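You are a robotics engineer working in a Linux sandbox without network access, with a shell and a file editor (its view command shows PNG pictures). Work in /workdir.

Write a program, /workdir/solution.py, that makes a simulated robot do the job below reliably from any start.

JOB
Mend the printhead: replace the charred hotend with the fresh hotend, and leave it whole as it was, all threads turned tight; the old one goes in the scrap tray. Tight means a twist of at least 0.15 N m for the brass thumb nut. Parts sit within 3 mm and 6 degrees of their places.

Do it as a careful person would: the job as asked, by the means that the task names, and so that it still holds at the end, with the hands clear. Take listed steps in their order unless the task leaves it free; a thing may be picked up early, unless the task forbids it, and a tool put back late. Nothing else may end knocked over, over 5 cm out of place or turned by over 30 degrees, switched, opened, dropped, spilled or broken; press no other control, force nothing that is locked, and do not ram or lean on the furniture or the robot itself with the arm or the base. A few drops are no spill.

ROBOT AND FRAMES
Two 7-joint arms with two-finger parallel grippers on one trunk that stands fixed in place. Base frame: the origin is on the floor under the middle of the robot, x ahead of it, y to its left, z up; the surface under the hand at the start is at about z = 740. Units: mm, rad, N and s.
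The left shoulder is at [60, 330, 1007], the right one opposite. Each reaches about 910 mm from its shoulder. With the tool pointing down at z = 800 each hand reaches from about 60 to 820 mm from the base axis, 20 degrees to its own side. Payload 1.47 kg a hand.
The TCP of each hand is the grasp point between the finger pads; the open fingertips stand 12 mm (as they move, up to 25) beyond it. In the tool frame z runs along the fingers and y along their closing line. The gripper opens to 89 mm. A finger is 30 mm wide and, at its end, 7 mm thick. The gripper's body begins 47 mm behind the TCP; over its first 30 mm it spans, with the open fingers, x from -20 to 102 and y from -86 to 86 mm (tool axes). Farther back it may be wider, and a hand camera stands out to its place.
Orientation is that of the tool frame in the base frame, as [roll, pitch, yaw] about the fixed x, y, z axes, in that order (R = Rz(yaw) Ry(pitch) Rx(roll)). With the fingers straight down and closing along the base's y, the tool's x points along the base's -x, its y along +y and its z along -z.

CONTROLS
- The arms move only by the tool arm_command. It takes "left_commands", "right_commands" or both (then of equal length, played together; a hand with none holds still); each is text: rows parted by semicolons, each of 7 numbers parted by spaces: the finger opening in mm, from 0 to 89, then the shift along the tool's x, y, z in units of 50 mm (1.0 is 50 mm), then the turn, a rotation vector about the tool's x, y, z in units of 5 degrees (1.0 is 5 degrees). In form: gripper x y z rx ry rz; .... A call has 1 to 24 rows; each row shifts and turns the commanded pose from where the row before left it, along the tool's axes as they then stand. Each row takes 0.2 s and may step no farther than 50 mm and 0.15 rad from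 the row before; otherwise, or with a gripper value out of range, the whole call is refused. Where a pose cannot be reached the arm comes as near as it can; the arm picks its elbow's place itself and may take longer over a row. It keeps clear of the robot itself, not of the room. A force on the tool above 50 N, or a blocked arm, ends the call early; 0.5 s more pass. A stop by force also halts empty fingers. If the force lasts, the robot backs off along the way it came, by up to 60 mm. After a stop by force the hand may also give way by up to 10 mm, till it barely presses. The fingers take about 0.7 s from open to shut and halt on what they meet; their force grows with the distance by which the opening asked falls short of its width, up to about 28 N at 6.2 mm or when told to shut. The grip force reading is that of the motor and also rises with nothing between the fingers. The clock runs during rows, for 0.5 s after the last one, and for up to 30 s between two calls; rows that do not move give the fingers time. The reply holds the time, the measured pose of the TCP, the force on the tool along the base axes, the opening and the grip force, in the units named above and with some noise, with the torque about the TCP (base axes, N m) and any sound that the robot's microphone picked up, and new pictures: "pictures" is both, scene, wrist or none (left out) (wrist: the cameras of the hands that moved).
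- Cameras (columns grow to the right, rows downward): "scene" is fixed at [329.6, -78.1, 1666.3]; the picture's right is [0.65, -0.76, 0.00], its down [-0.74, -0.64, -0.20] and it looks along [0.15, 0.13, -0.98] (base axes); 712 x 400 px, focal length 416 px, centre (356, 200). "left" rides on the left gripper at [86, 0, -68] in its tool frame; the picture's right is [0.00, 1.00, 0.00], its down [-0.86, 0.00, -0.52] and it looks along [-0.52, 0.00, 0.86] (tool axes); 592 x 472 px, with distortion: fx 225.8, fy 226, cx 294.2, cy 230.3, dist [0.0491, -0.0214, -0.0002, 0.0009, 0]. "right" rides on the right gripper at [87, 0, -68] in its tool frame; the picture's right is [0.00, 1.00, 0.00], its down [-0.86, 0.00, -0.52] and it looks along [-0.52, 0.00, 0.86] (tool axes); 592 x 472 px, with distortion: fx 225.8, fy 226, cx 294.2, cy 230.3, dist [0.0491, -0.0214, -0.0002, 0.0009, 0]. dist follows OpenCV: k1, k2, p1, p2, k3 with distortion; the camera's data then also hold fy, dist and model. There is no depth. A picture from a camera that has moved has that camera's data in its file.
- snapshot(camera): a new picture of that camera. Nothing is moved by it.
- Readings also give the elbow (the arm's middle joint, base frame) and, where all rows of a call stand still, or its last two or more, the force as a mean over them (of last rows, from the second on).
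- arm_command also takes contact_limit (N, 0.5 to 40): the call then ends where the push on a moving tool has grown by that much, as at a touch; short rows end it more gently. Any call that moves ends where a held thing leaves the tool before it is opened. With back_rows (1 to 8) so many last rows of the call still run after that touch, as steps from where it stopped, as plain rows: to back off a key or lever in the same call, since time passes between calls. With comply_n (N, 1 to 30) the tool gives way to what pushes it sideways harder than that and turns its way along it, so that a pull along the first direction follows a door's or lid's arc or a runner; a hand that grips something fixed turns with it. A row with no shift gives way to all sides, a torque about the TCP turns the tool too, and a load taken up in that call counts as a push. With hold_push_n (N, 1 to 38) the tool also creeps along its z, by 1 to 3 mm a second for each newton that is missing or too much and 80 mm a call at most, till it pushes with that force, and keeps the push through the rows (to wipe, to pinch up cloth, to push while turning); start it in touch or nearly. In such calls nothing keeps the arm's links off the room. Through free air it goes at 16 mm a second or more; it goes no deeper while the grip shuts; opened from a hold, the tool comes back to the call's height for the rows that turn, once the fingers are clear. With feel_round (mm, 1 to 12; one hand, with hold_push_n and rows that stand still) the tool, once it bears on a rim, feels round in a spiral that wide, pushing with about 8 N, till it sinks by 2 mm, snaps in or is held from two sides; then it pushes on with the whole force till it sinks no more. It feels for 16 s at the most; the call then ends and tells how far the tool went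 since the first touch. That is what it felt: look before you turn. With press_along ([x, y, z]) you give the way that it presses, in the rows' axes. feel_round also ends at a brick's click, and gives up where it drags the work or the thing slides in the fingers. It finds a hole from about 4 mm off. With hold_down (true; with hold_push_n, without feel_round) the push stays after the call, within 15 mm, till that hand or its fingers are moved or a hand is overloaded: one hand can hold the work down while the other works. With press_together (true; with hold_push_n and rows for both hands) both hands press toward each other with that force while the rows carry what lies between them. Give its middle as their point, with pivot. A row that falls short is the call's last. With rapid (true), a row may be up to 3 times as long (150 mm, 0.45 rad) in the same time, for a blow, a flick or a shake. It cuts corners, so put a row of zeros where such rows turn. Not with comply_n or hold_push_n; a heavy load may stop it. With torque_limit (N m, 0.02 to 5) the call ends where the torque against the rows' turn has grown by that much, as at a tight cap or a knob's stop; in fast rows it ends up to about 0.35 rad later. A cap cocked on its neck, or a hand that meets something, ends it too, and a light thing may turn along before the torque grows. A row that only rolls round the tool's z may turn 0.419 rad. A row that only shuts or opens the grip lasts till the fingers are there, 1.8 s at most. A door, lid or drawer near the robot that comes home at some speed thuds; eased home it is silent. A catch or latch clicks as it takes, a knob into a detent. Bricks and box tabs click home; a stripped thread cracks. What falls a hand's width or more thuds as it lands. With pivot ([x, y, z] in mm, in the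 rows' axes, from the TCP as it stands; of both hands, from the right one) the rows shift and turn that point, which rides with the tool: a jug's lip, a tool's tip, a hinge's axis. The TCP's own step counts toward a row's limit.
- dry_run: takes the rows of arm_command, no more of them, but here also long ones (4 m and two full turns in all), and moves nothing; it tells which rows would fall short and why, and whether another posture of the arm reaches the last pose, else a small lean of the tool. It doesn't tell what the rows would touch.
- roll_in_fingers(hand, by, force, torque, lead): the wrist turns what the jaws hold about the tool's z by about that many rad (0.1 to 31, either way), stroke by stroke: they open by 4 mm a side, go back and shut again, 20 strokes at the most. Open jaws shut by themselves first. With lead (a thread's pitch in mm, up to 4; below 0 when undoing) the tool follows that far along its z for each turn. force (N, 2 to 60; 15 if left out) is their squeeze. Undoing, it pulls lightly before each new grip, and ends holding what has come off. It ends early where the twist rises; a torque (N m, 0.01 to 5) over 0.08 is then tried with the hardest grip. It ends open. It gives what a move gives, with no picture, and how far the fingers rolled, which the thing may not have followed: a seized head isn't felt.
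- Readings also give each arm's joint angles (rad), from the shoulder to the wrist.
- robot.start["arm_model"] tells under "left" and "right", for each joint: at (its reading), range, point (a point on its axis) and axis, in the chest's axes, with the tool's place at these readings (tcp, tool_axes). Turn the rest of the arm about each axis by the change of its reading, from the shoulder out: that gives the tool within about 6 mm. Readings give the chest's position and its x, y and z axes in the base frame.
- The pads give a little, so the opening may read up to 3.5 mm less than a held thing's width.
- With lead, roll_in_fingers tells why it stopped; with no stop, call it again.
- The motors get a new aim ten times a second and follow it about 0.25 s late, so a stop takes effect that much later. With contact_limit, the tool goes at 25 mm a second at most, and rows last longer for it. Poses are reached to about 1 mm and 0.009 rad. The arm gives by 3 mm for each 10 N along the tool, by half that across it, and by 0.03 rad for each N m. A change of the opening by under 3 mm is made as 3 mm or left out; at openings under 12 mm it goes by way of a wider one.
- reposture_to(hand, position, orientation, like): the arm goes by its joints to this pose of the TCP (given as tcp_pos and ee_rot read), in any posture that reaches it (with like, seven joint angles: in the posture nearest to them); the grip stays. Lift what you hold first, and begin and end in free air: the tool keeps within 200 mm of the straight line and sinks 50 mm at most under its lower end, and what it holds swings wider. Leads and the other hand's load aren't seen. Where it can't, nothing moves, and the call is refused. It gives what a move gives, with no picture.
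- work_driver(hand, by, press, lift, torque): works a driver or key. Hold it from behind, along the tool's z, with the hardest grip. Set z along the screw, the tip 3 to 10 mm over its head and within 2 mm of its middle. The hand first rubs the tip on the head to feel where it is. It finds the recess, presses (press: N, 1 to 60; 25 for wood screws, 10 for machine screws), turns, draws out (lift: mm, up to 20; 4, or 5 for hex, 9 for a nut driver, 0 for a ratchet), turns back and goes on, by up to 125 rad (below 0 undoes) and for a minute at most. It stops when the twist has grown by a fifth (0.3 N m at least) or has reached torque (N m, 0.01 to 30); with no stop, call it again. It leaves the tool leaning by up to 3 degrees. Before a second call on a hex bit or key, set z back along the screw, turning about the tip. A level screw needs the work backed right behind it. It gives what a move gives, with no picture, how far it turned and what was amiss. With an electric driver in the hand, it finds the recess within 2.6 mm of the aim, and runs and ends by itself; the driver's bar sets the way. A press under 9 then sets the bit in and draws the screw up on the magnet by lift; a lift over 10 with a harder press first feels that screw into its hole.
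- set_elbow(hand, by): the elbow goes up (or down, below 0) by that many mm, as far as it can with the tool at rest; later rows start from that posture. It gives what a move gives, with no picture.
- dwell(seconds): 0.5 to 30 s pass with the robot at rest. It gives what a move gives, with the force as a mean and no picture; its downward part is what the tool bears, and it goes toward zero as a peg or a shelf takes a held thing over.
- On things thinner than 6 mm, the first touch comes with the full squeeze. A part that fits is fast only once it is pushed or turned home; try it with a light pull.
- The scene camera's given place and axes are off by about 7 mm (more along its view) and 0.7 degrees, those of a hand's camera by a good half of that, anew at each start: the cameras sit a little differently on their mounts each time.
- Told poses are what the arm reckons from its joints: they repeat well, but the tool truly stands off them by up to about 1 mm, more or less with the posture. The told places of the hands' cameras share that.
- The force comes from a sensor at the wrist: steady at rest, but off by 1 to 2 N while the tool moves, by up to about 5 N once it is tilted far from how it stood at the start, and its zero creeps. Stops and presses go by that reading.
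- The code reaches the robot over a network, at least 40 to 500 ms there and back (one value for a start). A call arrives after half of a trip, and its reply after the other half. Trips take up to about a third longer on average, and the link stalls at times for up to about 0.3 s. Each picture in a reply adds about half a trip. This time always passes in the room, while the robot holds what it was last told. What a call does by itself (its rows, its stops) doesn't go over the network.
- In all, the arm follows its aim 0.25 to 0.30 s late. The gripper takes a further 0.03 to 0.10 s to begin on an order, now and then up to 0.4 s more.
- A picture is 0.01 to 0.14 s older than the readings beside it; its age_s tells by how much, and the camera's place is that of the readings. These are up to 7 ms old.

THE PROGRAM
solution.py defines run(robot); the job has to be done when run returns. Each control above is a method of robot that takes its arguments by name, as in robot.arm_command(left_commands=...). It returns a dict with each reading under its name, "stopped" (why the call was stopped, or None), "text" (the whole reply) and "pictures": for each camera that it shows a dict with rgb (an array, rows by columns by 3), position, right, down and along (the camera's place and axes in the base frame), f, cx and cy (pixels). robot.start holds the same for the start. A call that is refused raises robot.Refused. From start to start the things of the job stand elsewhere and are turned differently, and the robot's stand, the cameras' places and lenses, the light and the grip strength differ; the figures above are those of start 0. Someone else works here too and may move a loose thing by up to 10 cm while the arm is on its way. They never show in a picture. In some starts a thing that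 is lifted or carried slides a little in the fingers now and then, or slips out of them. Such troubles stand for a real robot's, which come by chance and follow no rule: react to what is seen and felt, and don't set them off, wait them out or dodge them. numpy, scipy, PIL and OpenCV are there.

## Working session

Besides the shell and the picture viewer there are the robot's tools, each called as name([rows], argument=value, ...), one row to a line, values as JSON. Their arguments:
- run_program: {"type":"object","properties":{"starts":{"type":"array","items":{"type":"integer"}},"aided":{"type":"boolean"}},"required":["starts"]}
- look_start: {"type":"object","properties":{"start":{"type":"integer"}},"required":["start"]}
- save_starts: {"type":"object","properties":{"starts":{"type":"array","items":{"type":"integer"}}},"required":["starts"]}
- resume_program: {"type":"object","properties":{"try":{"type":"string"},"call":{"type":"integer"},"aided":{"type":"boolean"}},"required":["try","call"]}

Start 0 reads:
t: 0.0
left_tcp_pos: [472.8, 248.4, 1016.6]
left_ee_rot: [3.141, 0.002, 3.14]
left_contact_force: [-0.1, 0.0, 0.0]
left_ft_torque: [-0.01, -0.01, 0.0]
left_opening: 88.9
left_gripper_force: 0.1
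left_joint angles: [1.529, -0.529, -1.105, 2.077, -0.482, 1.347, -2.541]
left_elbow: [102.0, 459.2, 1272.1]
right_tcp_pos: [519.9, -222.9, 1000.1]
right_ee_rot: [-3.14, 0.002, -3.14]
right_contact_force: [0.0, 0.1, -0.1]
right_ft_torque: [-0.01, 0.0, 0.0]
right_opening: 88.9
right_gripper_force: 0.1
right_joint angles: [-1.255, 0.445, 1.693, 1.937, -0.463, 1.292, -2.557]
right_elbow: [146.8, -428.1, 1274.0]
chest position: [0.0, -0.1, 1006.9]
chest axes: [[1.0, -0.0002, 0.0], [0.0002, 1.0, 0.0], [0.0, 0.0, 1.0]]
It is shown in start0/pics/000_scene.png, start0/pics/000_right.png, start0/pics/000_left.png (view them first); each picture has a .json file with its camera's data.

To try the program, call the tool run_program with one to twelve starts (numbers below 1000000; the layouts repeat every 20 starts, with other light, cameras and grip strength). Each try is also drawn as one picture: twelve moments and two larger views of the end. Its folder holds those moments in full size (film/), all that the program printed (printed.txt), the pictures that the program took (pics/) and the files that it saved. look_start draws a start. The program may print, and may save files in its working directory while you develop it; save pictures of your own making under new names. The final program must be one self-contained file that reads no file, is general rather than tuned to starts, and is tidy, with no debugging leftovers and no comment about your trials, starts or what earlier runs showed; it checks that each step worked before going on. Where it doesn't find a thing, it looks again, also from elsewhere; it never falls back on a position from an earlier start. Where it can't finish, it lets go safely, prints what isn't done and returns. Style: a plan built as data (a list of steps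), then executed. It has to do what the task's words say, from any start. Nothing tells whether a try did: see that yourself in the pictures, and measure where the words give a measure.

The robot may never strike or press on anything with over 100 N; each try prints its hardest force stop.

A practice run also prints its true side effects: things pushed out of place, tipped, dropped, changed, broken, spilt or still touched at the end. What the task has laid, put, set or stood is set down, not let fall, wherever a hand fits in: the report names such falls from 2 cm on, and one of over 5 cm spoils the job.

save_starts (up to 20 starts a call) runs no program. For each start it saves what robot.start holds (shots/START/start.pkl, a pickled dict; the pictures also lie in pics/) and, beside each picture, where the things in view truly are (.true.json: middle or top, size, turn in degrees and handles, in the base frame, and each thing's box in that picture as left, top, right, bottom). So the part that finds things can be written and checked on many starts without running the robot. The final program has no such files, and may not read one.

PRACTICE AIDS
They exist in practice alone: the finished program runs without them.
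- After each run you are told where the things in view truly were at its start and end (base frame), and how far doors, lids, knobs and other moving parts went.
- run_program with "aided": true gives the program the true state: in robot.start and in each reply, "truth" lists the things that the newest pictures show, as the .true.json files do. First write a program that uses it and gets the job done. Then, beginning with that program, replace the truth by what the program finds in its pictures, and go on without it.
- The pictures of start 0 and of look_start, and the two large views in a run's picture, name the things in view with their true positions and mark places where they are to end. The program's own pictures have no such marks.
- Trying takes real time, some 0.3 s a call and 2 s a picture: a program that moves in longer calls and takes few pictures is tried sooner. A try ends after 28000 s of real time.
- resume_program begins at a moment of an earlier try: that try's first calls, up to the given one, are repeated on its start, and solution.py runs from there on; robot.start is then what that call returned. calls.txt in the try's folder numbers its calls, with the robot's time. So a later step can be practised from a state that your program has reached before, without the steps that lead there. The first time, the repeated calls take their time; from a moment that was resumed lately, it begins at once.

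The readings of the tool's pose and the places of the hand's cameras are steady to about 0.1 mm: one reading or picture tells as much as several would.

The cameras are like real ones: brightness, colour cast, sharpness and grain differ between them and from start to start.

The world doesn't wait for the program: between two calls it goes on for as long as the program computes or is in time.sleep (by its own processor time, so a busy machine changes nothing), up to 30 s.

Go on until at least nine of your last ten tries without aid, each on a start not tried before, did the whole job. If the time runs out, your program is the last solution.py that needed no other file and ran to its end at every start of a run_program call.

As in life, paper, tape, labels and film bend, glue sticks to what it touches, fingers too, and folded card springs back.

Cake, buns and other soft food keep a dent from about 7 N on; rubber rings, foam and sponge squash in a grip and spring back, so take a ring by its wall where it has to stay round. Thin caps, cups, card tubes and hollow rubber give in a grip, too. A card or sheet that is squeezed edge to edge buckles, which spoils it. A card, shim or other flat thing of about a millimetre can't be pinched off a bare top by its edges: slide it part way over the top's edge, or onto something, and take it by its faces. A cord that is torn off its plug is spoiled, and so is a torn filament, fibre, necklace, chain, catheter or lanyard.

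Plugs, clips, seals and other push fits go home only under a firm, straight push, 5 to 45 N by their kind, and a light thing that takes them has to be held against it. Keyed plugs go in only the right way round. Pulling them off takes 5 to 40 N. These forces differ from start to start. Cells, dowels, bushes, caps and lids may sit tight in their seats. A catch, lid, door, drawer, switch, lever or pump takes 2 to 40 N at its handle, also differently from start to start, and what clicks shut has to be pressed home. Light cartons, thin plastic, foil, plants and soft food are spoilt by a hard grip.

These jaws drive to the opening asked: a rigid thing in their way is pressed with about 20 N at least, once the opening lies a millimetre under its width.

```bash
cd /workdir; ls -laR . | head -50; cat start0/pics/*.json; nproc; python3 -V
```

```text
.:
total 16
drwxr-xr-x  4 agent agent 4096 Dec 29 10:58 .
drwxr-xr-x 22 root  root  4096 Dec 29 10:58 ..
drwxr-xr-x  2 agent agent 4096 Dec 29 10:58 pics
drwxr-xr-x  3 agent agent 4096 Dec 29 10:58 start0

./pics:
total 8
drwxr-xr-x 2 agent agent 4096 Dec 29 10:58 .
drwxr-xr-x 4 agent agent 4096 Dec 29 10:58 ..

./start0:
total 12
drwxr-xr-x 3 agent agent 4096 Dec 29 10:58 .
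drwxr-xr-x 4 agent agent 4096 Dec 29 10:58 ..
drwxr-xr-x 2 agent agent 4096 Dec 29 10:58 pics

./start0/pics:
total 1188
drwxr-xr-x 2 agent agent   4096 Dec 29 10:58 .
drwxr-xr-x 3 agent agent   4096 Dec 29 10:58 ..
-rw-r--r-- 1 agent agent    273 Jan  1  1970 000_left.json
-rw-r--r-- 1 agent agent 343232 Jan  1  1970 000_left.png
-rw-r--r-- 1 agent agent    273 Jan  1  1970 000_right.json
-rw-r--r-- 1 agent agent 428976 Jan  1  1970 000_right.png
-rw-r--r-- 1 agent agent    193 Jan  1  1970 000_scene.json
-rw-r--r-- 1 agent agent 418399 Jan  1  1970 000_scene.png
{"position": [386.5, 248.6, 1085.1], "right": [0.0016, 1.0, 0.0007], "down": [0.8553, -0.0018, 0.5181], "along": [0.5181, -0.0002, -0.8553], "f": 225.8, "cx": 294.2, "cy": 230.3, "fy": 226.0, "dist": [0.0491, -0.0214, -0.0002, 0.0009, 0], "model": "radial", "age_s": 0.034}{"position": [432.8, -224.2, 1067.7], "right": [-0.0023, 1.0, -0.0016], "down": [0.855, 0.0028, 0.5187], "along": [0.5187, -0.0002, -0.855], "f": 225.8, "cx": 294.2, "cy": 230.3, "fy": 226.0, "dist": [0.0491, -0.0214, -0.0002, 0.0009, 0], "model": "radial", "age_s": 0.031}{"position": [329.6, -78.1, 1666.3], "right": [0.6511, -0.759, 0.0], "down": [-0.7441, -0.6382, -0.1976], "along": [0.15, 0.1286, -0.9803], "f": 415.9, "cx": 356.0, "cy": 200.0, "age_s": 0.039}2
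Python 3.13.15
```

View /workdir/start0/pics/000_scene.png

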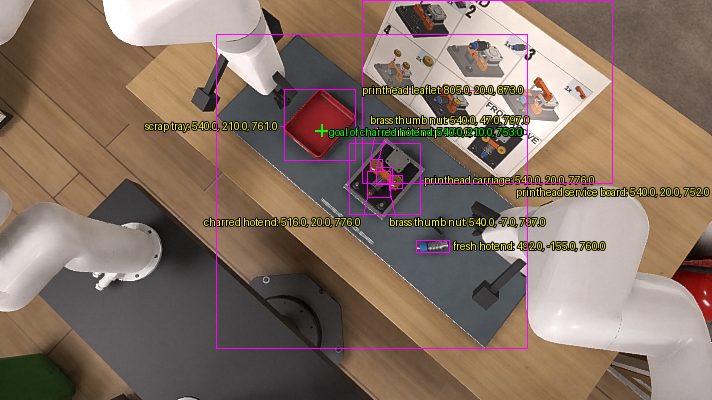

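View /workdir/start0/pics/000_right.png

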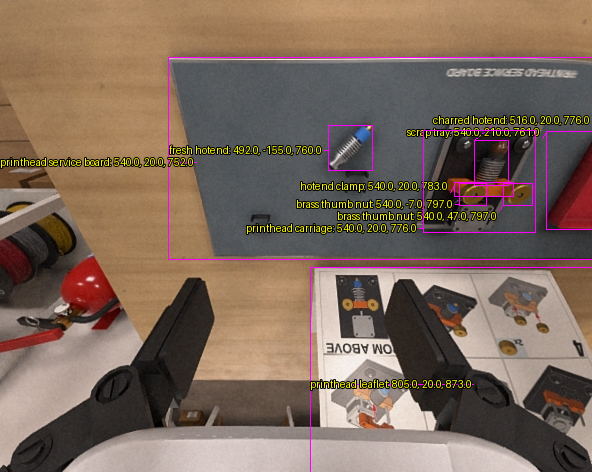

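View /workdir/start0/pics/000_left.png

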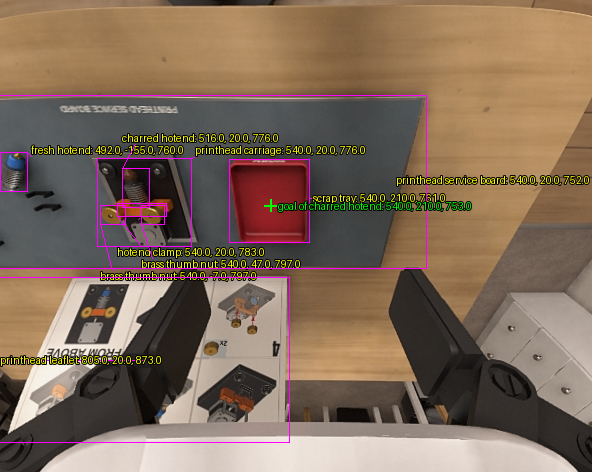

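save_starts(starts=[0,1,2,3,4,5,6,7,8,9,10,11,12,13,14,15,16,17,18,19])

```text
shots/0: start.pkl, pics/000_scene.true.json, pics/000_right.true.json, pics/000_left.true.json
shots/1: start.pkl, pics/000_scene.true.json, pics/000_right.true.json, pics/000_left.true.json
shots/2: start.pkl, pics/000_scene.true.json, pics/000_right.true.json, pics/000_left.true.json
shots/3: start.pkl, pics/000_scene.true.json, pics/000_right.true.json, pics/000_left.true.json
shots/4: start.pkl, pics/000_scene.true.json, pics/000_right.true.json, pics/000_left.true.json
shots/5: start.pkl, pics/000_scene.true.json, pics/000_right.true.json, pics/000_left.true.json
shots/6: start.pkl, pics/000_scene.true.json, pics/000_right.true.json, pics/000_left.true.json
shots/7: start.pkl, pics/000_scene.true.json, pics/000_right.true.json, pics/000_left.true.json
shots/8: start.pkl, pics/000_scene.true.json, pics/000_right.true.json, pics/000_left.true.json
shots/9: start.pkl, pics/000_scene.true.json, pics/000_right.true.json, pics/000_left.true.json
shots/10: start.pkl, pics/000_scene.true.json, pics/000_right.true.json, pics/000_left.true.json
shots/11: start.pkl, pics/000_scene.true.json, pics/000_right.true.json, pics/000_left.true.json
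shots/12: start.pkl, pics/000_scene.true.json, pics/000_right.true.json, pics/000_left.true.json
shots/13: start.pkl, pics/000_scene.true.json, pics/000_right.true.json, pics/000_left.true.json
shots/14: start.pkl, pics/000_scene.true.json, pics/000_right.true.json, pics/000_left.true.json
shots/15: start.pkl, pics/000_scene.true.json, pics/000_right.true.json, pics/000_left.true.json
shots/16: start.pkl, pics/000_scene.true.json, pics/000_right.true.json, pics/000_left.true.json
shots/17: start.pkl, pics/000_scene.true.json, pics/000_right.true.json, pics/000_left.true.json
shots/18: start.pkl, pics/000_scene.true.json, pics/000_right.true.json, pics/000_left.true.json
shots/19: start.pkl, pics/000_scene.true.json, pics/000_right.true.json, pics/000_left.true.json
```

```bash
cd /workdir; ls -R shots/0; cat shots/0/pics/000_scene.true.json; python3 -c "
import pickle
s=pickle.load(open('shots/0/start.pkl','rb'))
for k,v in s.items():
    if k!='pictures': print(k,':',v)
for k,v in s['pictures'].items(): print(k,{a:(b if a!='rgb' else b.shape) for a,b in v.items()})
"; pip list 2>/dev/null
```

```text
shots/0:
pics
start.pkl

shots/0/pics:
000_left.json
000_left.png
000_left.true.json
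000_right.json
000_right.png
000_right.true.json
000_scene.json
000_scene.png
000_scene.true.json
{"time_s": 0.0, "things": [{"name": "fresh hotend", "centre": [492.0, -155.0, 760.0], "size": [22.0, 70.0, 22.0], "yaw": -132.0, "tilt": 0, "foot_top_z": [749.0, 771.0], "box": [416, 240, 449, 252]}, {"name": "hotend clamp", "centre": [540.0, 20.0, 783.0], "size": [69.0, 15.0, 14.0], "yaw": -90.0, "tilt": 0, "foot_top_z": [776.0, 790.0], "box": [376, 167, 392, 184]}, {"name": "brass thumb nut", "centre": [540.0, 47.0, 797.0], "size": [25.0, 25.0, 14.0], "yaw": -90.0, "tilt": 0, "foot_top_z": [790.0, 804.0], "box": [370, 159, 382, 171]}, {"name": "brass thumb nut", "centre": [540.0, -7.0, 797.0], "size": [25.0, 25.0, 14.0], "yaw": -90.0, "tilt": 0, "foot_top_z": [790.0, 804.0], "box": [389, 175, 402, 188]}, {"name": "charred hotend", "centre": [516.0, 20.0, 776.0], "size": [22.0, 70.0, 22.0], "yaw": -90.0, "tilt": 0, "foot_top_z": [765.0, 787.0], "box": [367, 171, 390, 197]}, {"name": "scrap", "top": [540.0, 210.0, 753.0], "size": [104.0, 124.0], "yaw": -90.0}, {"name": "scrap tray", "centre": [540.0, 210.0, 761.0], "size": [110.0, 130.0, 25.0], "yaw": -90.0, "tilt": 0, "foot_top_z": [749.0, 774.0], "box": [284, 89, 355, 160]}, {"name": "printhead carriage", "centre": [540.0, 20.0, 776.0], "size": [96.0, 132.0, 54.0], "yaw": -90.0, "tilt": 0, "foot_top_z": [749.0, 803.0], "box": [349, 143, 420, 214]}, {"name": "printhead service board", "centre": [540.0, 20.0, 752.0], "size": [780.0, 280.0, 24.0], "yaw": -90.0, "tilt": 0, "foot_top_z": [740.0, 764.0], "box": [216, 34, 527, 348]}, {"name": "printhead leaflet", "centre": [805.0, 20.0, 873.0], "size": [420.0, 193.0, 265.0], "yaw": -90.0, "tilt": 0, "foot_top_z": [740.0, 1005.0], "box": [362, 0, 612, 183]}]}stopped : None
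text : t: 0.0
left_tcp_pos: [472.8, 248.4, 1016.6]
left_ee_rot: [3.141, 0.002, 3.14]
left_contact_force: [-0.1, 0.0, 0.0]
left_ft_torque: [-0.01, -0.01, 0.0]
left_opening: 88.9
left_gripper_force: 0.1
left_joint angles: [1.529, -0.529, -1.105, 2.077, -0.482, 1.347, -2.541]
left_elbow: [102.0, 459.2, 1272.1]
right_tcp_pos: [519.9, -222.9, 1000.1]
right_ee_rot: [-3.14, 0.002, -3.14]
right_contact_force: [0.0, 0.1, -0.1]
right_ft_torque: [-0.01, 0.0, 0.0]
right_opening: 88.9
right_gripper_force: 0.1
right_joint angles: [-1.255, 0.445, 1.693, 1.937, -0.463, 1.292, -2.557]
right_elbow: [146.8, -428.1, 1274.0]
chest position: [0.0, -0.1, 1006.9]
chest axes: [[1.0, -0.0002, 0.0], [0.0002, 1.0, 0.0], [0.0, 0.0, 1.0]]
t : 0.0
left_tcp_pos : [472.8, 248.4, 1016.6]
left_ee_rot : [3.141, 0.002, 3.14]
left_contact_force : [-0.1, 0.0, 0.0]
left_ft_torque : [-0.01, -0.01, 0.0]
left_opening : 88.9
left_gripper_force : 0.1
left_joint angles : [1.529, -0.529, -1.105, 2.077, -0.482, 1.347, -2.541]
left_elbow : [102.0, 459.2, 1272.1]
right_tcp_pos : [519.9, -222.9, 1000.1]
right_ee_rot : [-3.14, 0.002, -3.14]
right_contact_force : [0.0, 0.1, -0.1]
right_ft_torque : [-0.01, 0.0, 0.0]
right_opening : 88.9
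right_gripper_force : 0.1
right_joint angles : [-1.255, 0.445, 1.693, 1.937, -0.463, 1.292, -2.557]
right_elbow : [146.8, -428.1, 1274.0]
chest position : [0.0, -0.1, 1006.9]
chest axes : [[1.0, -0.0002, 0.0], [0.0002, 1.0, 0.0], [0.0, 0.0, 1.0]]
arm_model : {'left': {'at': [1.52961, -0.52849, -1.10462, 2.07747, -0.48101, 1.34757, -2.5419], 'range': [[-3.05433, 3.05433], [-2.02458, 2.05949], [-3.05433, 3.05433], [-0.05236, 3.15905], [-3.05433, 3.05433], [-1.65806, 3.10669], [-3.05433, 3.05433]], 'point': [[60.0, 330.0, 0.0], [60.0, 330.0, 0.0], [53.9, 477.6, 253.0], [101.6, 459.2, 264.9], [409.9, 291.3, 256.3], [409.9, 291.3, 256.3], [472.7, 248.3, 159.4]], 'axis': [[0.0, 0.0, -1.0], [0.9992, 0.0412, 0.0], [0.0208, -0.5038, -0.8636], [0.4173, 0.7893, -0.4504], [-0.8045, 0.5514, 0.2208], [0.5655, 0.8247, 0.001], [-0.001, -0.0006, 1.0]], 'slides': [False, False, False, False, False, False, False], 'tcp': [472.8, 248.4, 9.6], 'tool_axes': [[-1.0, 0.0014, -0.001], [0.0014, 1.0, 0.0006], [0.001, 0.0006, -1.0]]}, 'right': {'at': [-1.25542, 0.44436, 1.69262, 1.93749, -0.46234, 1.29207, -2.55761], 'range': [[-3.05433, 3.05433], [-2.02458, 2.05949], [-3.05433, 3.05433], [-0.05236, 3.15905], [-3.05433, 3.05433], [-1.65806, 3.10669], [-3.05433, 3.05433]], 'point': [[60.0, -330.0, 0.0], [60.0, -330.0, 0.0], [99.1, -449.8, 264.5], [146.8, -428.1, 267.3], [456.2, -264.3, 239.9], [456.2, -264.3, 239.9], [519.7, -222.4, 142.9]], 'axis': [[0.0, 0.0, 1.0], [0.9507, 0.3102, 0.0], [0.1334, -0.4087, 0.9029], [-0.3935, 0.8143, 0.4267], [0.8013, 0.5313, -0.2749], [-0.5532, 0.8331, -0.0024], [0.0016, -0.0019, -1.0]], 'slides': [False, False, False, False, False, False, False], 'tcp': [519.9, -222.7, -6.9], 'tool_axes': [[-1.0, -0.0022, -0.0016], [-0.0021, 1.0, -0.0019], [0.0016, -0.0019, -1.0]]}}
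scene {'position': array([ 329.6,  -78.1, 1666.3]), 'right': array([ 0.6511, -0.759 ,  0.    ]), 'down': array([-0.7441, -0.6382, -0.1976]), 'along': array([ 0.15  ,  0.1286, -0.9803]), 'f': 415.9, 'cx': 356.0, 'cy': 200.0, 'age_s': 0.039, 'rgb': (400, 712, 3)}
right {'position': array([ 432.8, -224.2, 1067.7]), 'right': array([-0.0023,  1.    , -0.0016]), 'down': array([0.855 , 0.0028, 0.5187]), 'along': array([ 5.187e-01, -2.000e-04, -8.550e-01]), 'f': 225.8, 'cx': 294.2, 'cy': 230.3, 'fy': 226.0, 'dist': array([ 0.0491, -0.0214, -0.0002,  0.0009,  0.    ]), 'model': 'radial', 'age_s': 0.031, 'rgb': (472, 592, 3)}
left {'position': array([ 386.5,  248.6, 1085.1]), 'right': array([1.6e-03, 1.0e+00, 7.0e-04]), 'down': array([ 0.8553, -0.0018,  0.5181]), 'along': array([ 5.181e-01, -2.000e-04, -8.553e-01]), 'f': 225.8, 'cx': 294.2, 'cy': 230.3, 'fy': 226.0, 'dist': array([ 0.0491, -0.0214, -0.0002,  0.0009,  0.    ]), 'model': 'radial', 'age_s': 0.034, 'rgb': (472, 592, 3)}
```

```bash
cd /workdir; python3 -c "
import json,pickle
for i in range(20):
    t=json.load(open(f'shots/{i}/pics/000_scene.true.json'))
    s=pickle.load(open(f'shots/{i}/start.pkl','rb'))
    print(i, s['left_tcp_pos'], s['right_tcp_pos'], s['pictures']['scene']['position'], s['chest position'])
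    for x in t['things']:
        if x['name']=='scrap': continue
        print('    ',x['name'],x.get('centre'),x['size'],x['yaw'],x.get('tilt'))
" | head -120
python3 -c "
import pickle, numpy as np
from PIL import Image
ims=[pickle.load(open(f'shots/{i}/start.pkl','rb'))['pictures']['scene']['rgb'] for i in range(20)]
for k in range(2):
    rows=[np.hstack([ims[min(19,k*10+r*3+c)] for c in range(3)]) for r in range(4)]
    Image.fromarray(np.vstack(rows)).save(f'/tmp/m{k}.png')
"
```

```text
0 [472.8, 248.4, 1016.6] [519.9, -222.9, 1000.1] [ 329.6  -78.1 1666.3] [0.0, -0.1, 1006.9]
     fresh hotend [492.0, -155.0, 760.0] [22.0, 70.0, 22.0] -132.0 0
     hotend clamp [540.0, 20.0, 783.0] [69.0, 15.0, 14.0] -90.0 0
     brass thumb nut [540.0, 47.0, 797.0] [25.0, 25.0, 14.0] -90.0 0
     brass thumb nut [540.0, -7.0, 797.0] [25.0, 25.0, 14.0] -90.0 0
     charred hotend [516.0, 20.0, 776.0] [22.0, 70.0, 22.0] -90.0 0
     scrap tray [540.0, 210.0, 761.0] [110.0, 130.0, 25.0] -90.0 0
     printhead carriage [540.0, 20.0, 776.0] [96.0, 132.0, 54.0] -90.0 0
     printhead service board [540.0, 20.0, 752.0] [780.0, 280.0, 24.0] -90.0 0
     printhead leaflet [805.0, 20.0, 873.0] [420.0, 193.0, 265.0] -90.0 0
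1 [418.3, 198.1, 1024.3] [445.3, -126.7, 1055.5] [ 322.4  -48.6 1688.9] [0.1, 0.0, 1006.9]
     fresh hotend [443.0, -117.0, 760.0] [22.0, 70.0, 22.0] -15.0 0
     hotend clamp [490.0, 20.0, 783.0] [69.0, 15.0, 14.0] -90.0 0
     brass thumb nut [490.0, 47.0, 797.0] [25.0, 25.0, 14.0] -90.0 0
     brass thumb nut [490.0, -7.0, 797.0] [25.0, 25.0, 14.0] -90.0 0
     charred hotend [466.0, 20.0, 776.0] [22.0, 70.0, 22.0] -90.0 0
     scrap tray [490.0, 210.0, 761.0] [110.0, 130.0, 25.0] -90.0 0
     printhead carriage [490.0, 20.0, 776.0] [96.0, 132.0, 54.0] -90.0 0
     printhead service board [490.0, 20.0, 752.0] [780.0, 280.0, 24.0] -90.0 0
     printhead leaflet [799.0, 33.0, 873.0] [420.0, 193.0, 265.0] -92.0 0
2 [426.1, 181.1, 1052.6] [407.7, -218.7, 1058.4] [ 272.7 -977.4 1536.6] [-0.2, -0.0, 1006.9]
     fresh hotend [488.0, -199.0, 760.0] [22.0, 70.0, 22.0] -152.0 0
     hotend clamp [540.0, -30.0, 783.0] [69.0, 15.0, 14.0] -90.0 0
     brass thumb nut [540.0, -3.0, 797.0] [25.0, 25.0, 14.0] -90.0 0
     brass thumb nut [540.0, -57.0, 797.0] [25.0, 25.0, 14.0] -90.0 0
     charred hotend [516.0, -30.0, 776.0] [22.0, 70.0, 22.0] -90.0 0
     scrap tray [540.0, 160.0, 761.0] [110.0, 130.0, 25.0] -90.0 0
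     printhead carriage [540.0, -30.0, 776.0] [96.0, 132.0, 54.0] -90.0 0
     printhead service board [540.0, -30.0, 752.0] [780.0, 280.0, 24.0] -90.0 0
3 [376.4, 108.2, 1091.2] [391.3, -246.9, 1101.2] [ 118.7 -205.4 2010.8] [0.2, -0.1, 1007.1]
     fresh hotend [441.0, -250.0, 760.0] [22.0, 70.0, 22.0] 134.0 0
     hotend clamp [490.0, -80.0, 783.0] [69.0, 15.0, 14.0] -90.0 0
     brass thumb nut [490.0, -53.0, 797.0] [25.0, 25.0, 14.0] -90.0 0
     brass thumb nut [490.0, -107.0, 797.0] [25.0, 25.0, 14.0] -90.0 0
     charred hotend [466.0, -80.0, 776.0] [22.0, 70.0, 22.0] -90.0 0
     scrap tray [490.0, 110.0, 761.0] [110.0, 130.0, 25.0] -90.0 0
     printhead carriage [490.0, -80.0, 776.0] [96.0, 132.0, 54.0] -90.0 0
     printhead service board [490.0, -80.0, 752.0] [780.0, 280.0, 24.0] -90.0 0
4 [433.4, 161.1, 1063.1] [423.1, -189.6, 1084.8] [ 300.5   85.8 1676.3] [-0.1, 0.1, 1007.0]
     fresh hotend [551.0, -218.0, 760.0] [22.0, 70.0, 22.0] 135.0 0
     hotend clamp [540.0, 20.0, 783.0] [69.0, 15.0, 14.0] -90.0 0
     brass thumb nut [540.0, 47.0, 797.0] [25.0, 25.0, 14.0] -90.0 0
     brass thumb nut [540.0, -7.0, 797.0] [25.0, 25.0, 14.0] -90.0 0
     charred hotend [516.0, 20.0, 776.0] [22.0, 70.0, 22.0] -90.0 0
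     scrap tray [540.0, 210.0, 761.0] [110.0, 130.0, 25.0] -90.0 0
     printhead carriage [540.0, 20.0, 776.0] [96.0, 132.0, 54.0] -90.0 0
     printhead service board [540.0, 20.0, 752.0] [780.0, 280.0, 24.0] -90.0 0
5 [399.7, 233.3, 1092.0] [441.3, -139.6, 1008.8] [  52.3   35.7 1960.4] [-0.2, -0.0, 1007.1]
     fresh hotend [470.0, -183.0, 760.0] [22.0, 70.0, 22.0] -179.0 0
     hotend clamp [490.0, 20.0, 783.0] [69.0, 15.0, 14.0] -90.0 0
     brass thumb nut [490.0, 47.0, 797.0] [25.0, 25.0, 14.0] -90.0 0
     brass thumb nut [490.0, -7.0, 797.0] [25.0, 25.0, 14.0] -90.0 0
     charred hotend [466.0, 20.0, 776.0] [22.0, 70.0, 22.0] -90.0 0
     printhead carriage [490.0, 20.0, 776.0] [96.0, 132.0, 54.0] -90.0 0
     printhead service board [490.0, 20.0, 752.0] [780.0, 280.0, 24.0] -90.0 0
     scrap tray [490.0, 210.0, 761.0] [110.0, 130.0, 25.0] -90.0 0
     printhead leaflet [755.0, 20.0, 873.0] [420.0, 193.0, 265.0] -90.0 0
6 [425.4, 182.4, 1008.0] [369.5, -129.6, 1092.3] [ 451.4 -592.1 1369.9] [0.2, -0.1, 1007.2]
     fresh hotend [567.0, -163.0, 760.0] [22.0, 70.0, 22.0] -171.0 0
     hotend clamp [640.0, 20.0, 783.0] [69.0, 15.0, 14.0] -90.0 0
     brass thumb nut [640.0, 47.0, 797.0] [25.0, 25.0, 14.0] -90.0 0
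     brass thumb nut [640.0, -7.0, 797.0] [25.0, 25.0, 14.0] -90.0 0
     charred hotend [616.0, 20.0, 776.0] [22.0, 70.0, 22.0] -90.0 0
     scrap tray [640.0, 210.0, 761.0] [110.0, 130.0, 25.0] -90.0 0
     printhead carriage [640.0, 20.0, 776.0] [96.0, 132.0, 54.0] -90.0 0
     printhead service board [640.0, 20.0, 752.0] [780.0, 280.0, 24.0] -90.0 0
7 [457.1, 204.5, 995.2] [425.8, -182.1, 1006.8] [ 168.4 -864.7 1523.6] [0.1, -0.2, 1006.8]
     fresh hotend [660.0, -223.0, 760.0] [22.0, 70.0, 22.0] 126.0 0
     hotend clamp [640.0, -30.0, 783.0] [69.0, 15.0, 14.0] -90.0 0
     brass thumb nut [640.0, -3.0, 797.0] [25.0, 25.0, 14.0] -90.0 0
     brass thumb nut [640.0, -57.0, 797.0] [25.0, 25.0, 14.0] -90.0 0
     charred hotend [616.0, -30.0, 776.0] [22.0, 70.0, 22.0] -90.0 0
     scrap tray [640.0, 160.0, 761.0] [110.0, 130.0, 25.0] -90.0 0
     printhead carriage [640.0, -30.0, 776.0] [96.0, 132.0, 54.0] -90.0 0
     printhead service board [640.0, -30.0, 752.0] [780.0, 280.0, 24.0] -90.0 0
8 [444.1, 130.3, 1056.2] [418.9, -195.8, 1045.7] [ 274.9  792.5 1631.6] [0.0, 0.1, 1007.2]
     fresh hotend [637.0, -228.0, 760.0] [22.0, 70.0, 22.0] 180.0 0
     hotend clamp [590.0, -30.0, 783.0] [69.0, 15.0, 14.0] -90.0 0
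     brass thumb nut [590.0, -3.0, 797.0] [25.0, 25.0, 14.0] -90.0 0
     brass thumb nut [590.0, -57.0, 797.0] [25.0, 25.0, 14.0] -90.0 0
     charred hotend [566.0, -30.0, 776.0] [22.0, 70.0, 22.0] -90.0 0
     scrap tray [590.0, 160.0, 761.0] [110.0, 130.0, 25.0] -90.0 0
     printhead carriage [590.0, -30.0, 776.0] [96.0, 132.0, 54.0] -90.0 0
     printhead service board [590.0, -30.0, 752.0] [780.0, 280.0, 24.0] -90.0 0
9 [453.6, 294.8, 1076.7] [374.5, -114.8, 1084.2] [ 233.4 -524.  1333.5] [-0.1, 0.2, 1007.0]
     fresh hotend [451.0, -47.0, 760.0] [22.0, 70.0, 22.0] -156.0 0
     hotend clamp [490.0, 70.0, 783.0] [69.0, 15.0, 14.0] -90.0 0
     brass thumb nut [490.0, 97.0, 797.0] [25.0, 25.0, 14.0] -90.0 0
     brass thumb nut [490.0, 43.0, 797.0] [25.0, 25.0, 14.0] -90.0 0
     charred hotend [466.0, 70.0, 776.0] [22.0, 70.0, 22.0] -90.0 0
     scrap tray [490.0, 260.0, 761.0] [110.0, 130.0, 25.0] -90.0 0
     printhead carriage [490.0, 70.0, 776.0] [96.0, 132.0, 54.0] -90.0 0
     printhead service board [490.0, 70.0, 752.0] [780.0, 280.0, 24.0] -90.0 0
     printhead leaflet [755.0, 70.0, 873.0] [420.0, 193.0, 265.0] -90.0 0
10 [457.6, 275.4, 998.0] [446.9, -120.7, 1012.8] [ -30.4 -764.5 1533.7] [0.0, 0.1, 1007.1]
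     fresh hotend [485.0, -173.0, 760.0] [22.0, 70.0, 22.0] -99.0 0
     hotend clamp [440.0, 70.0, 783.0] [69.0, 15.0, 14.0] -90.0 0
     brass thumb nut [440.0, 97.0, 797.0] [25.0, 25.0, 14.0] -90.0 0
     brass thumb nut [440.0, 43.0, 797.0] [25.0, 25.0, 14.0] -90.0 0
     charred hotend [416.0, 70.0, 776.0] [22.0, 70.0, 22.0] -90.0 0
     scrap tray [440.0, 260.0, 761.0] [110.0, 130.0, 25.0] -90.0 0
     printhead carriage [440.0, 70.0, 776.0] [96.0, 132.0, 54.0] -90.0 0
     printhead service board [440.0, 70.0, 752.0] [780.0, 280.0, 24.0] -90.0 0
     printhead leaflet [705.0, 70.0, 873.0] [420.0, 193.0, 265.0] -90.0 0
11 [445.0, 126.7, 1017.8] [421.1, -193.5, 1079.0] [ 155.5 -771.1 1719.1] [-0.0, 0.0, 1007.0]
     fresh hotend [400.0, -151.0, 760.0] [22.0, 70.0, 22.0] 80.0 0
     hotend clamp [490.0, -30.0, 783.0] [69.0, 15.0, 14.0] -90.0 0
     brass thumb nut [490.0, -3.0, 797.0] [25.0, 25.0, 14.0] -90.0 0
     brass thumb nut [490.0, -57.0, 797.0] [25.0, 25.0, 14.0] -90.0 0
     charred hotend [466.0, -30.0, 776.0] [22.0, 70.0, 22.0] -90.0 0
     scrap tray [490.0, 160.0, 761.0] [110.0, 130.0, 25.0] -90.0 0
     printhead carriage [490.0, -30.0, 776.0] [96.0, 132.0, 54.0] -90.0 0
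     printhead service board [490.0, -30.0, 752.0] [780.0, 280.0, 24.0] -90.0 0
     printhead leaflet [797.0, 12.0, 873.0] [420.0, 193.0, 265.0] -90.0 0
12 [431.1, 168.1, 1041.9] [443.4, -132.8, 1057.6] [ 376.1  614.9 1404.5] [0.1, -0.0, 1006.9]
     fresh hotend [515.0, -195.0, 760.0] [22.0, 70.0, 22.0] -55.0 0
     hotend clamp [590.0, 20.0, 783.0] [69.0, 15.0, 14.0] -90.0 0
     brass thumb nut [590.0, 47.0, 797.0] [25.0, 25.0, 14.0] -90.0 0
     brass thumb nut [590.0, -7.0, 797.0] [25.0, 25.0, 14.0] -90.0 0
     charred hotend [566.0, 20.0, 776.0] [22.0, 70.0, 22.0] -90.0 0
```

View /tmp/m0.png

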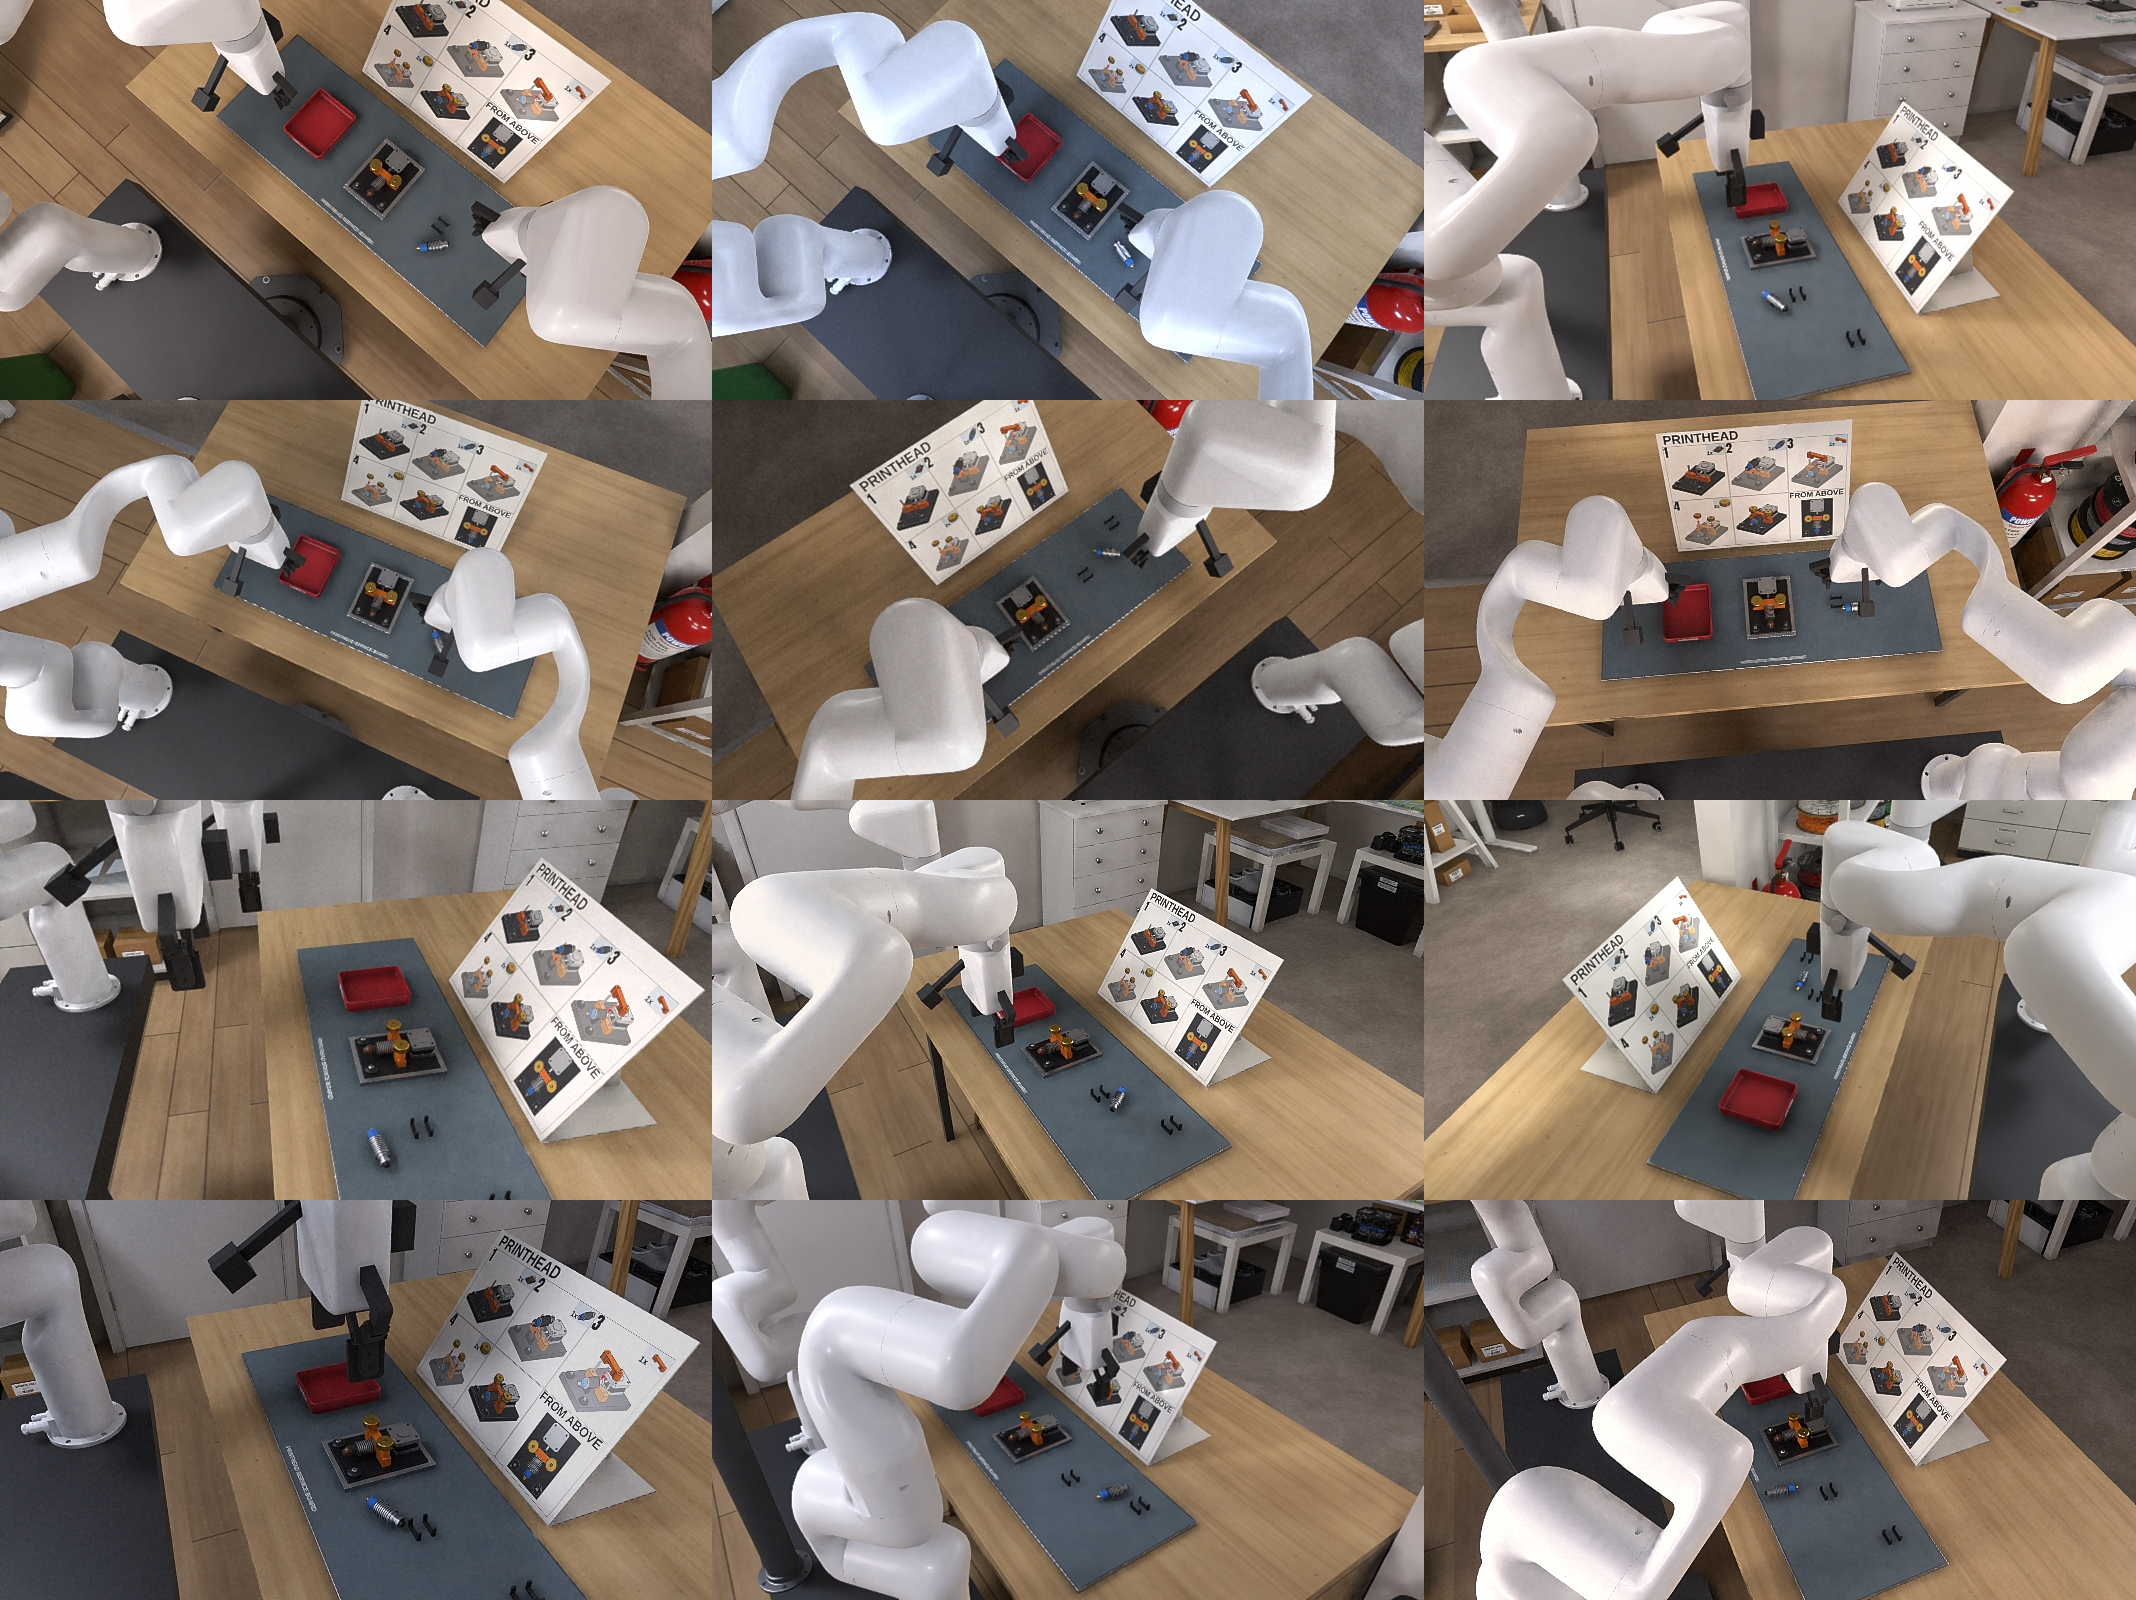

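```bash
cd /workdir; python3 -c "
import json,pickle
for i in range(20):
    d={}
    for c in ['scene','left','right']:
        t=json.load(open(f'shots/{i}/pics/000_{c}.true.json'))
        for x in t['things']: d[x['name']]=x
    s=pickle.load(open(f'shots/{i}/start.pkl','rb'))
    c=d['printhead carriage']; f=d.get('fresh hotend'); l=d.get('printhead leaflet')
    print(i,'car',c['centre'],c['yaw'],'fresh rel',f and [f['centre'][0]-c['centre'][0],f['centre'][1]-c['centre'][1],f['centre'][2],f['yaw']],'leaf',l and (l['centre'],l['yaw']), 'tray',d['scrap tray']['centre'], s['right_tcp_pos'], s['right_joint angles'],s['pictures']['right']['f'],s['pictures']['right']['dist'][:2], sorted(set(d)-{'printhead carriage','fresh hotend','printhead leaflet','scrap tray','scrap','hotend clamp','brass thumb nut','charred hotend','printhead service board'}))
"
python3 -c "
import pickle, numpy as np
from PIL import Image
ims=[pickle.load(open(f'shots/{i}/start.pkl','rb'))['pictures']['right']['rgb'] for i in range(20)]
rows=[np.hstack([ims[r*4+c] for c in range(4)]) for r in range(5)]
Image.fromarray(np.vstack(rows)).save(f'/tmp/m0.png')
"
```

```text
0 car [540.0, 20.0, 776.0] -90.0 fresh rel [-48.0, -175.0, 760.0, -132.0] leaf ([805.0, 20.0, 873.0], -90.0) tray [540.0, 210.0, 761.0] [519.9, -222.9, 1000.1] [-1.255, 0.445, 1.693, 1.937, -0.463, 1.292, -2.557] 225.8 [ 0.0491 -0.0214] []
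1 car [490.0, 20.0, 776.0] -90.0 fresh rel [-47.0, -137.0, 760.0, -15.0] leaf ([799.0, 33.0, 873.0], -92.0) tray [490.0, 210.0, 761.0] [445.3, -126.7, 1055.5] [0.815, -0.157, -0.304, 1.95, -0.049, 1.342, -2.615] 225.8 [ 0.0491 -0.0214] []
2 car [540.0, -30.0, 776.0] -90.0 fresh rel [-52.0, -169.0, 760.0, -152.0] leaf None tray [540.0, 160.0, 761.0] [407.7, -218.7, 1058.4] [1.365, -0.616, -0.789, 2.14, -0.426, 1.473, -2.421] 225.8 [ 0.0491 -0.0214] []
3 car [490.0, -80.0, 776.0] -90.0 fresh rel [-49.0, -170.0, 760.0, 134.0] leaf None tray [490.0, 110.0, 761.0] [391.3, -246.9, 1101.2] [1.33, -0.7, -0.719, 2.068, -0.44, 1.63, -2.429] 225.8 [ 0.0491 -0.0214] []
4 car [540.0, 20.0, 776.0] -90.0 fresh rel [11.0, -238.0, 760.0, 135.0] leaf None tray [540.0, 210.0, 761.0] [423.1, -189.6, 1084.8] [1.431, -0.494, -0.817, 1.995, -0.356, 1.503, -2.44] 225.8 [ 0.0491 -0.0214] []
5 car [490.0, 20.0, 776.0] -90.0 fresh rel [-20.0, -203.0, 760.0, -179.0] leaf ([755.0, 20.0, 873.0], -90.0) tray [490.0, 210.0, 761.0] [441.3, -139.6, 1008.8] [1.063, -0.201, -0.555, 2.101, -0.112, 1.213, -2.585] 225.8 [ 0.0491 -0.0214] []
6 car [640.0, 20.0, 776.0] -90.0 fresh rel [-73.0, -183.0, 760.0, -171.0] leaf None tray [640.0, 210.0, 761.0] [369.5, -129.6, 1092.3] [1.04, -0.4, -0.368, 2.044, -0.141, 1.473, -2.429] 225.8 [ 0.0491 -0.0214] []
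7 car [640.0, -30.0, 776.0] -90.0 fresh rel [20.0, -193.0, 760.0, 126.0] leaf None tray [640.0, 160.0, 761.0] [425.8, -182.1, 1006.8] [1.426, -0.471, -0.885, 2.196, -0.375, 1.276, -2.429] 225.8 [ 0.0491 -0.0214] []
8 car [590.0, -30.0, 776.0] -90.0 fresh rel [47.0, -198.0, 760.0, 180.0] leaf None tray [590.0, 160.0, 761.0] [418.9, -195.8, 1045.7] [1.422, -0.543, -0.838, 2.126, -0.401, 1.412, -2.414] 225.8 [ 0.0491 -0.0214] []
9 car [490.0, 70.0, 776.0] -90.0 fresh rel [-39.0, -117.0, 760.0, -156.0] leaf ([755.0, 70.0, 873.0], -90.0) tray [490.0, 260.0, 761.0] [374.5, -114.8, 1084.2] [0.834, -0.335, -0.192, 2.037, -0.063, 1.435, -2.48] 225.8 [ 0.0491 -0.0214] []
10 car [440.0, 70.0, 776.0] -90.0 fresh rel [45.0, -243.0, 760.0, -99.0] leaf ([705.0, 70.0, 873.0], -90.0) tray [440.0, 260.0, 761.0] [446.9, -120.7, 1012.8] [0.7, -0.127, -0.192, 2.046, -0.026, 1.22, -2.625] 225.8 [ 0.0491 -0.0214] []
11 car [490.0, -30.0, 776.0] -90.0 fresh rel [-90.0, -121.0, 760.0, 80.0] leaf ([797.0, 12.0, 873.0], -90.0) tray [490.0, 160.0, 761.0] [421.1, -193.5, 1079.0] [1.422, -0.511, -0.812, 2.023, -0.37, 1.494, -2.433] 225.8 [ 0.0491 -0.0214] []
12 car [590.0, 20.0, 776.0] -90.0 fresh rel [-75.0, -215.0, 760.0, -55.0] leaf None tray [590.0, 210.0, 761.0] [443.4, -132.8, 1057.6] [0.977, -0.185, -0.456, 1.957, -0.082, 1.353, -2.595] 225.8 [ 0.0491 -0.0214] []
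13 car [490.0, -30.0, 776.0] -90.0 fresh rel [-20.0, -250.0, 760.0, -133.0] leaf ([755.0, -30.0, 873.0], -90.0) tray [490.0, 160.0, 761.0] [390.9, -248.0, 1100.2] [1.33, -0.702, -0.719, 2.07, -0.442, 1.632, -2.431] 225.8 [ 0.0491 -0.0214] []
14 car [640.0, -30.0, 776.0] -90.0 fresh rel [-44.0, -229.0, 760.0, 90.0] leaf None tray [640.0, 160.0, 761.0] [422.9, -187.6, 1079.3] [1.433, -0.494, -0.82, 2.011, -0.356, 1.487, -2.435] 225.8 [ 0.0491 -0.0214] []
15 car [590.0, 70.0, 776.0] -90.0 fresh rel [-32.0, -230.0, 760.0, 22.0] leaf None tray [590.0, 260.0, 761.0] [434.7, -158.7, 1063.2] [1.494, -0.394, -0.881, 1.993, -0.307, 1.415, -2.44] 225.8 [ 0.0491 -0.0214] []
16 car [590.0, -80.0, 776.0] -90.0 fresh rel [-1.0, -223.0, 760.0, -78.0] leaf None tray [590.0, 110.0, 761.0] [379.9, -264.0, 1097.6] [1.299, -0.764, -0.698, 2.11, -0.463, 1.655, -2.429] 225.8 [ 0.0491 -0.0214] []
17 car [540.0, -80.0, 776.0] -90.0 fresh rel [-102.0, -127.0, 760.0, -166.0] leaf ([805.0, -80.0, 873.0], -90.0) tray [540.0, 110.0, 761.0] [396.0, -239.1, 1075.7] [1.332, -0.686, -0.747, 2.129, -0.445, 1.555, -2.424] 225.8 [ 0.0491 -0.0214] []
18 car [540.0, 70.0, 776.0] -90.0 fresh rel [-14.0, -241.0, 760.0, -86.0] leaf None tray [540.0, 260.0, 761.0] [446.2, -122.7, 1028.5] [0.742, -0.14, -0.234, 2.012, -0.035, 1.265, -2.621] 225.8 [ 0.0491 -0.0214] []
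19 car [590.0, -30.0, 776.0] -90.0 fresh rel [-40.0, -206.0, 760.0, 95.0] leaf None tray [590.0, 160.0, 761.0] [432.1, -167.6, 1074.4] [1.475, -0.422, -0.86, 1.981, -0.319, 1.452, -2.44] 225.8 [ 0.0491 -0.0214] []
```

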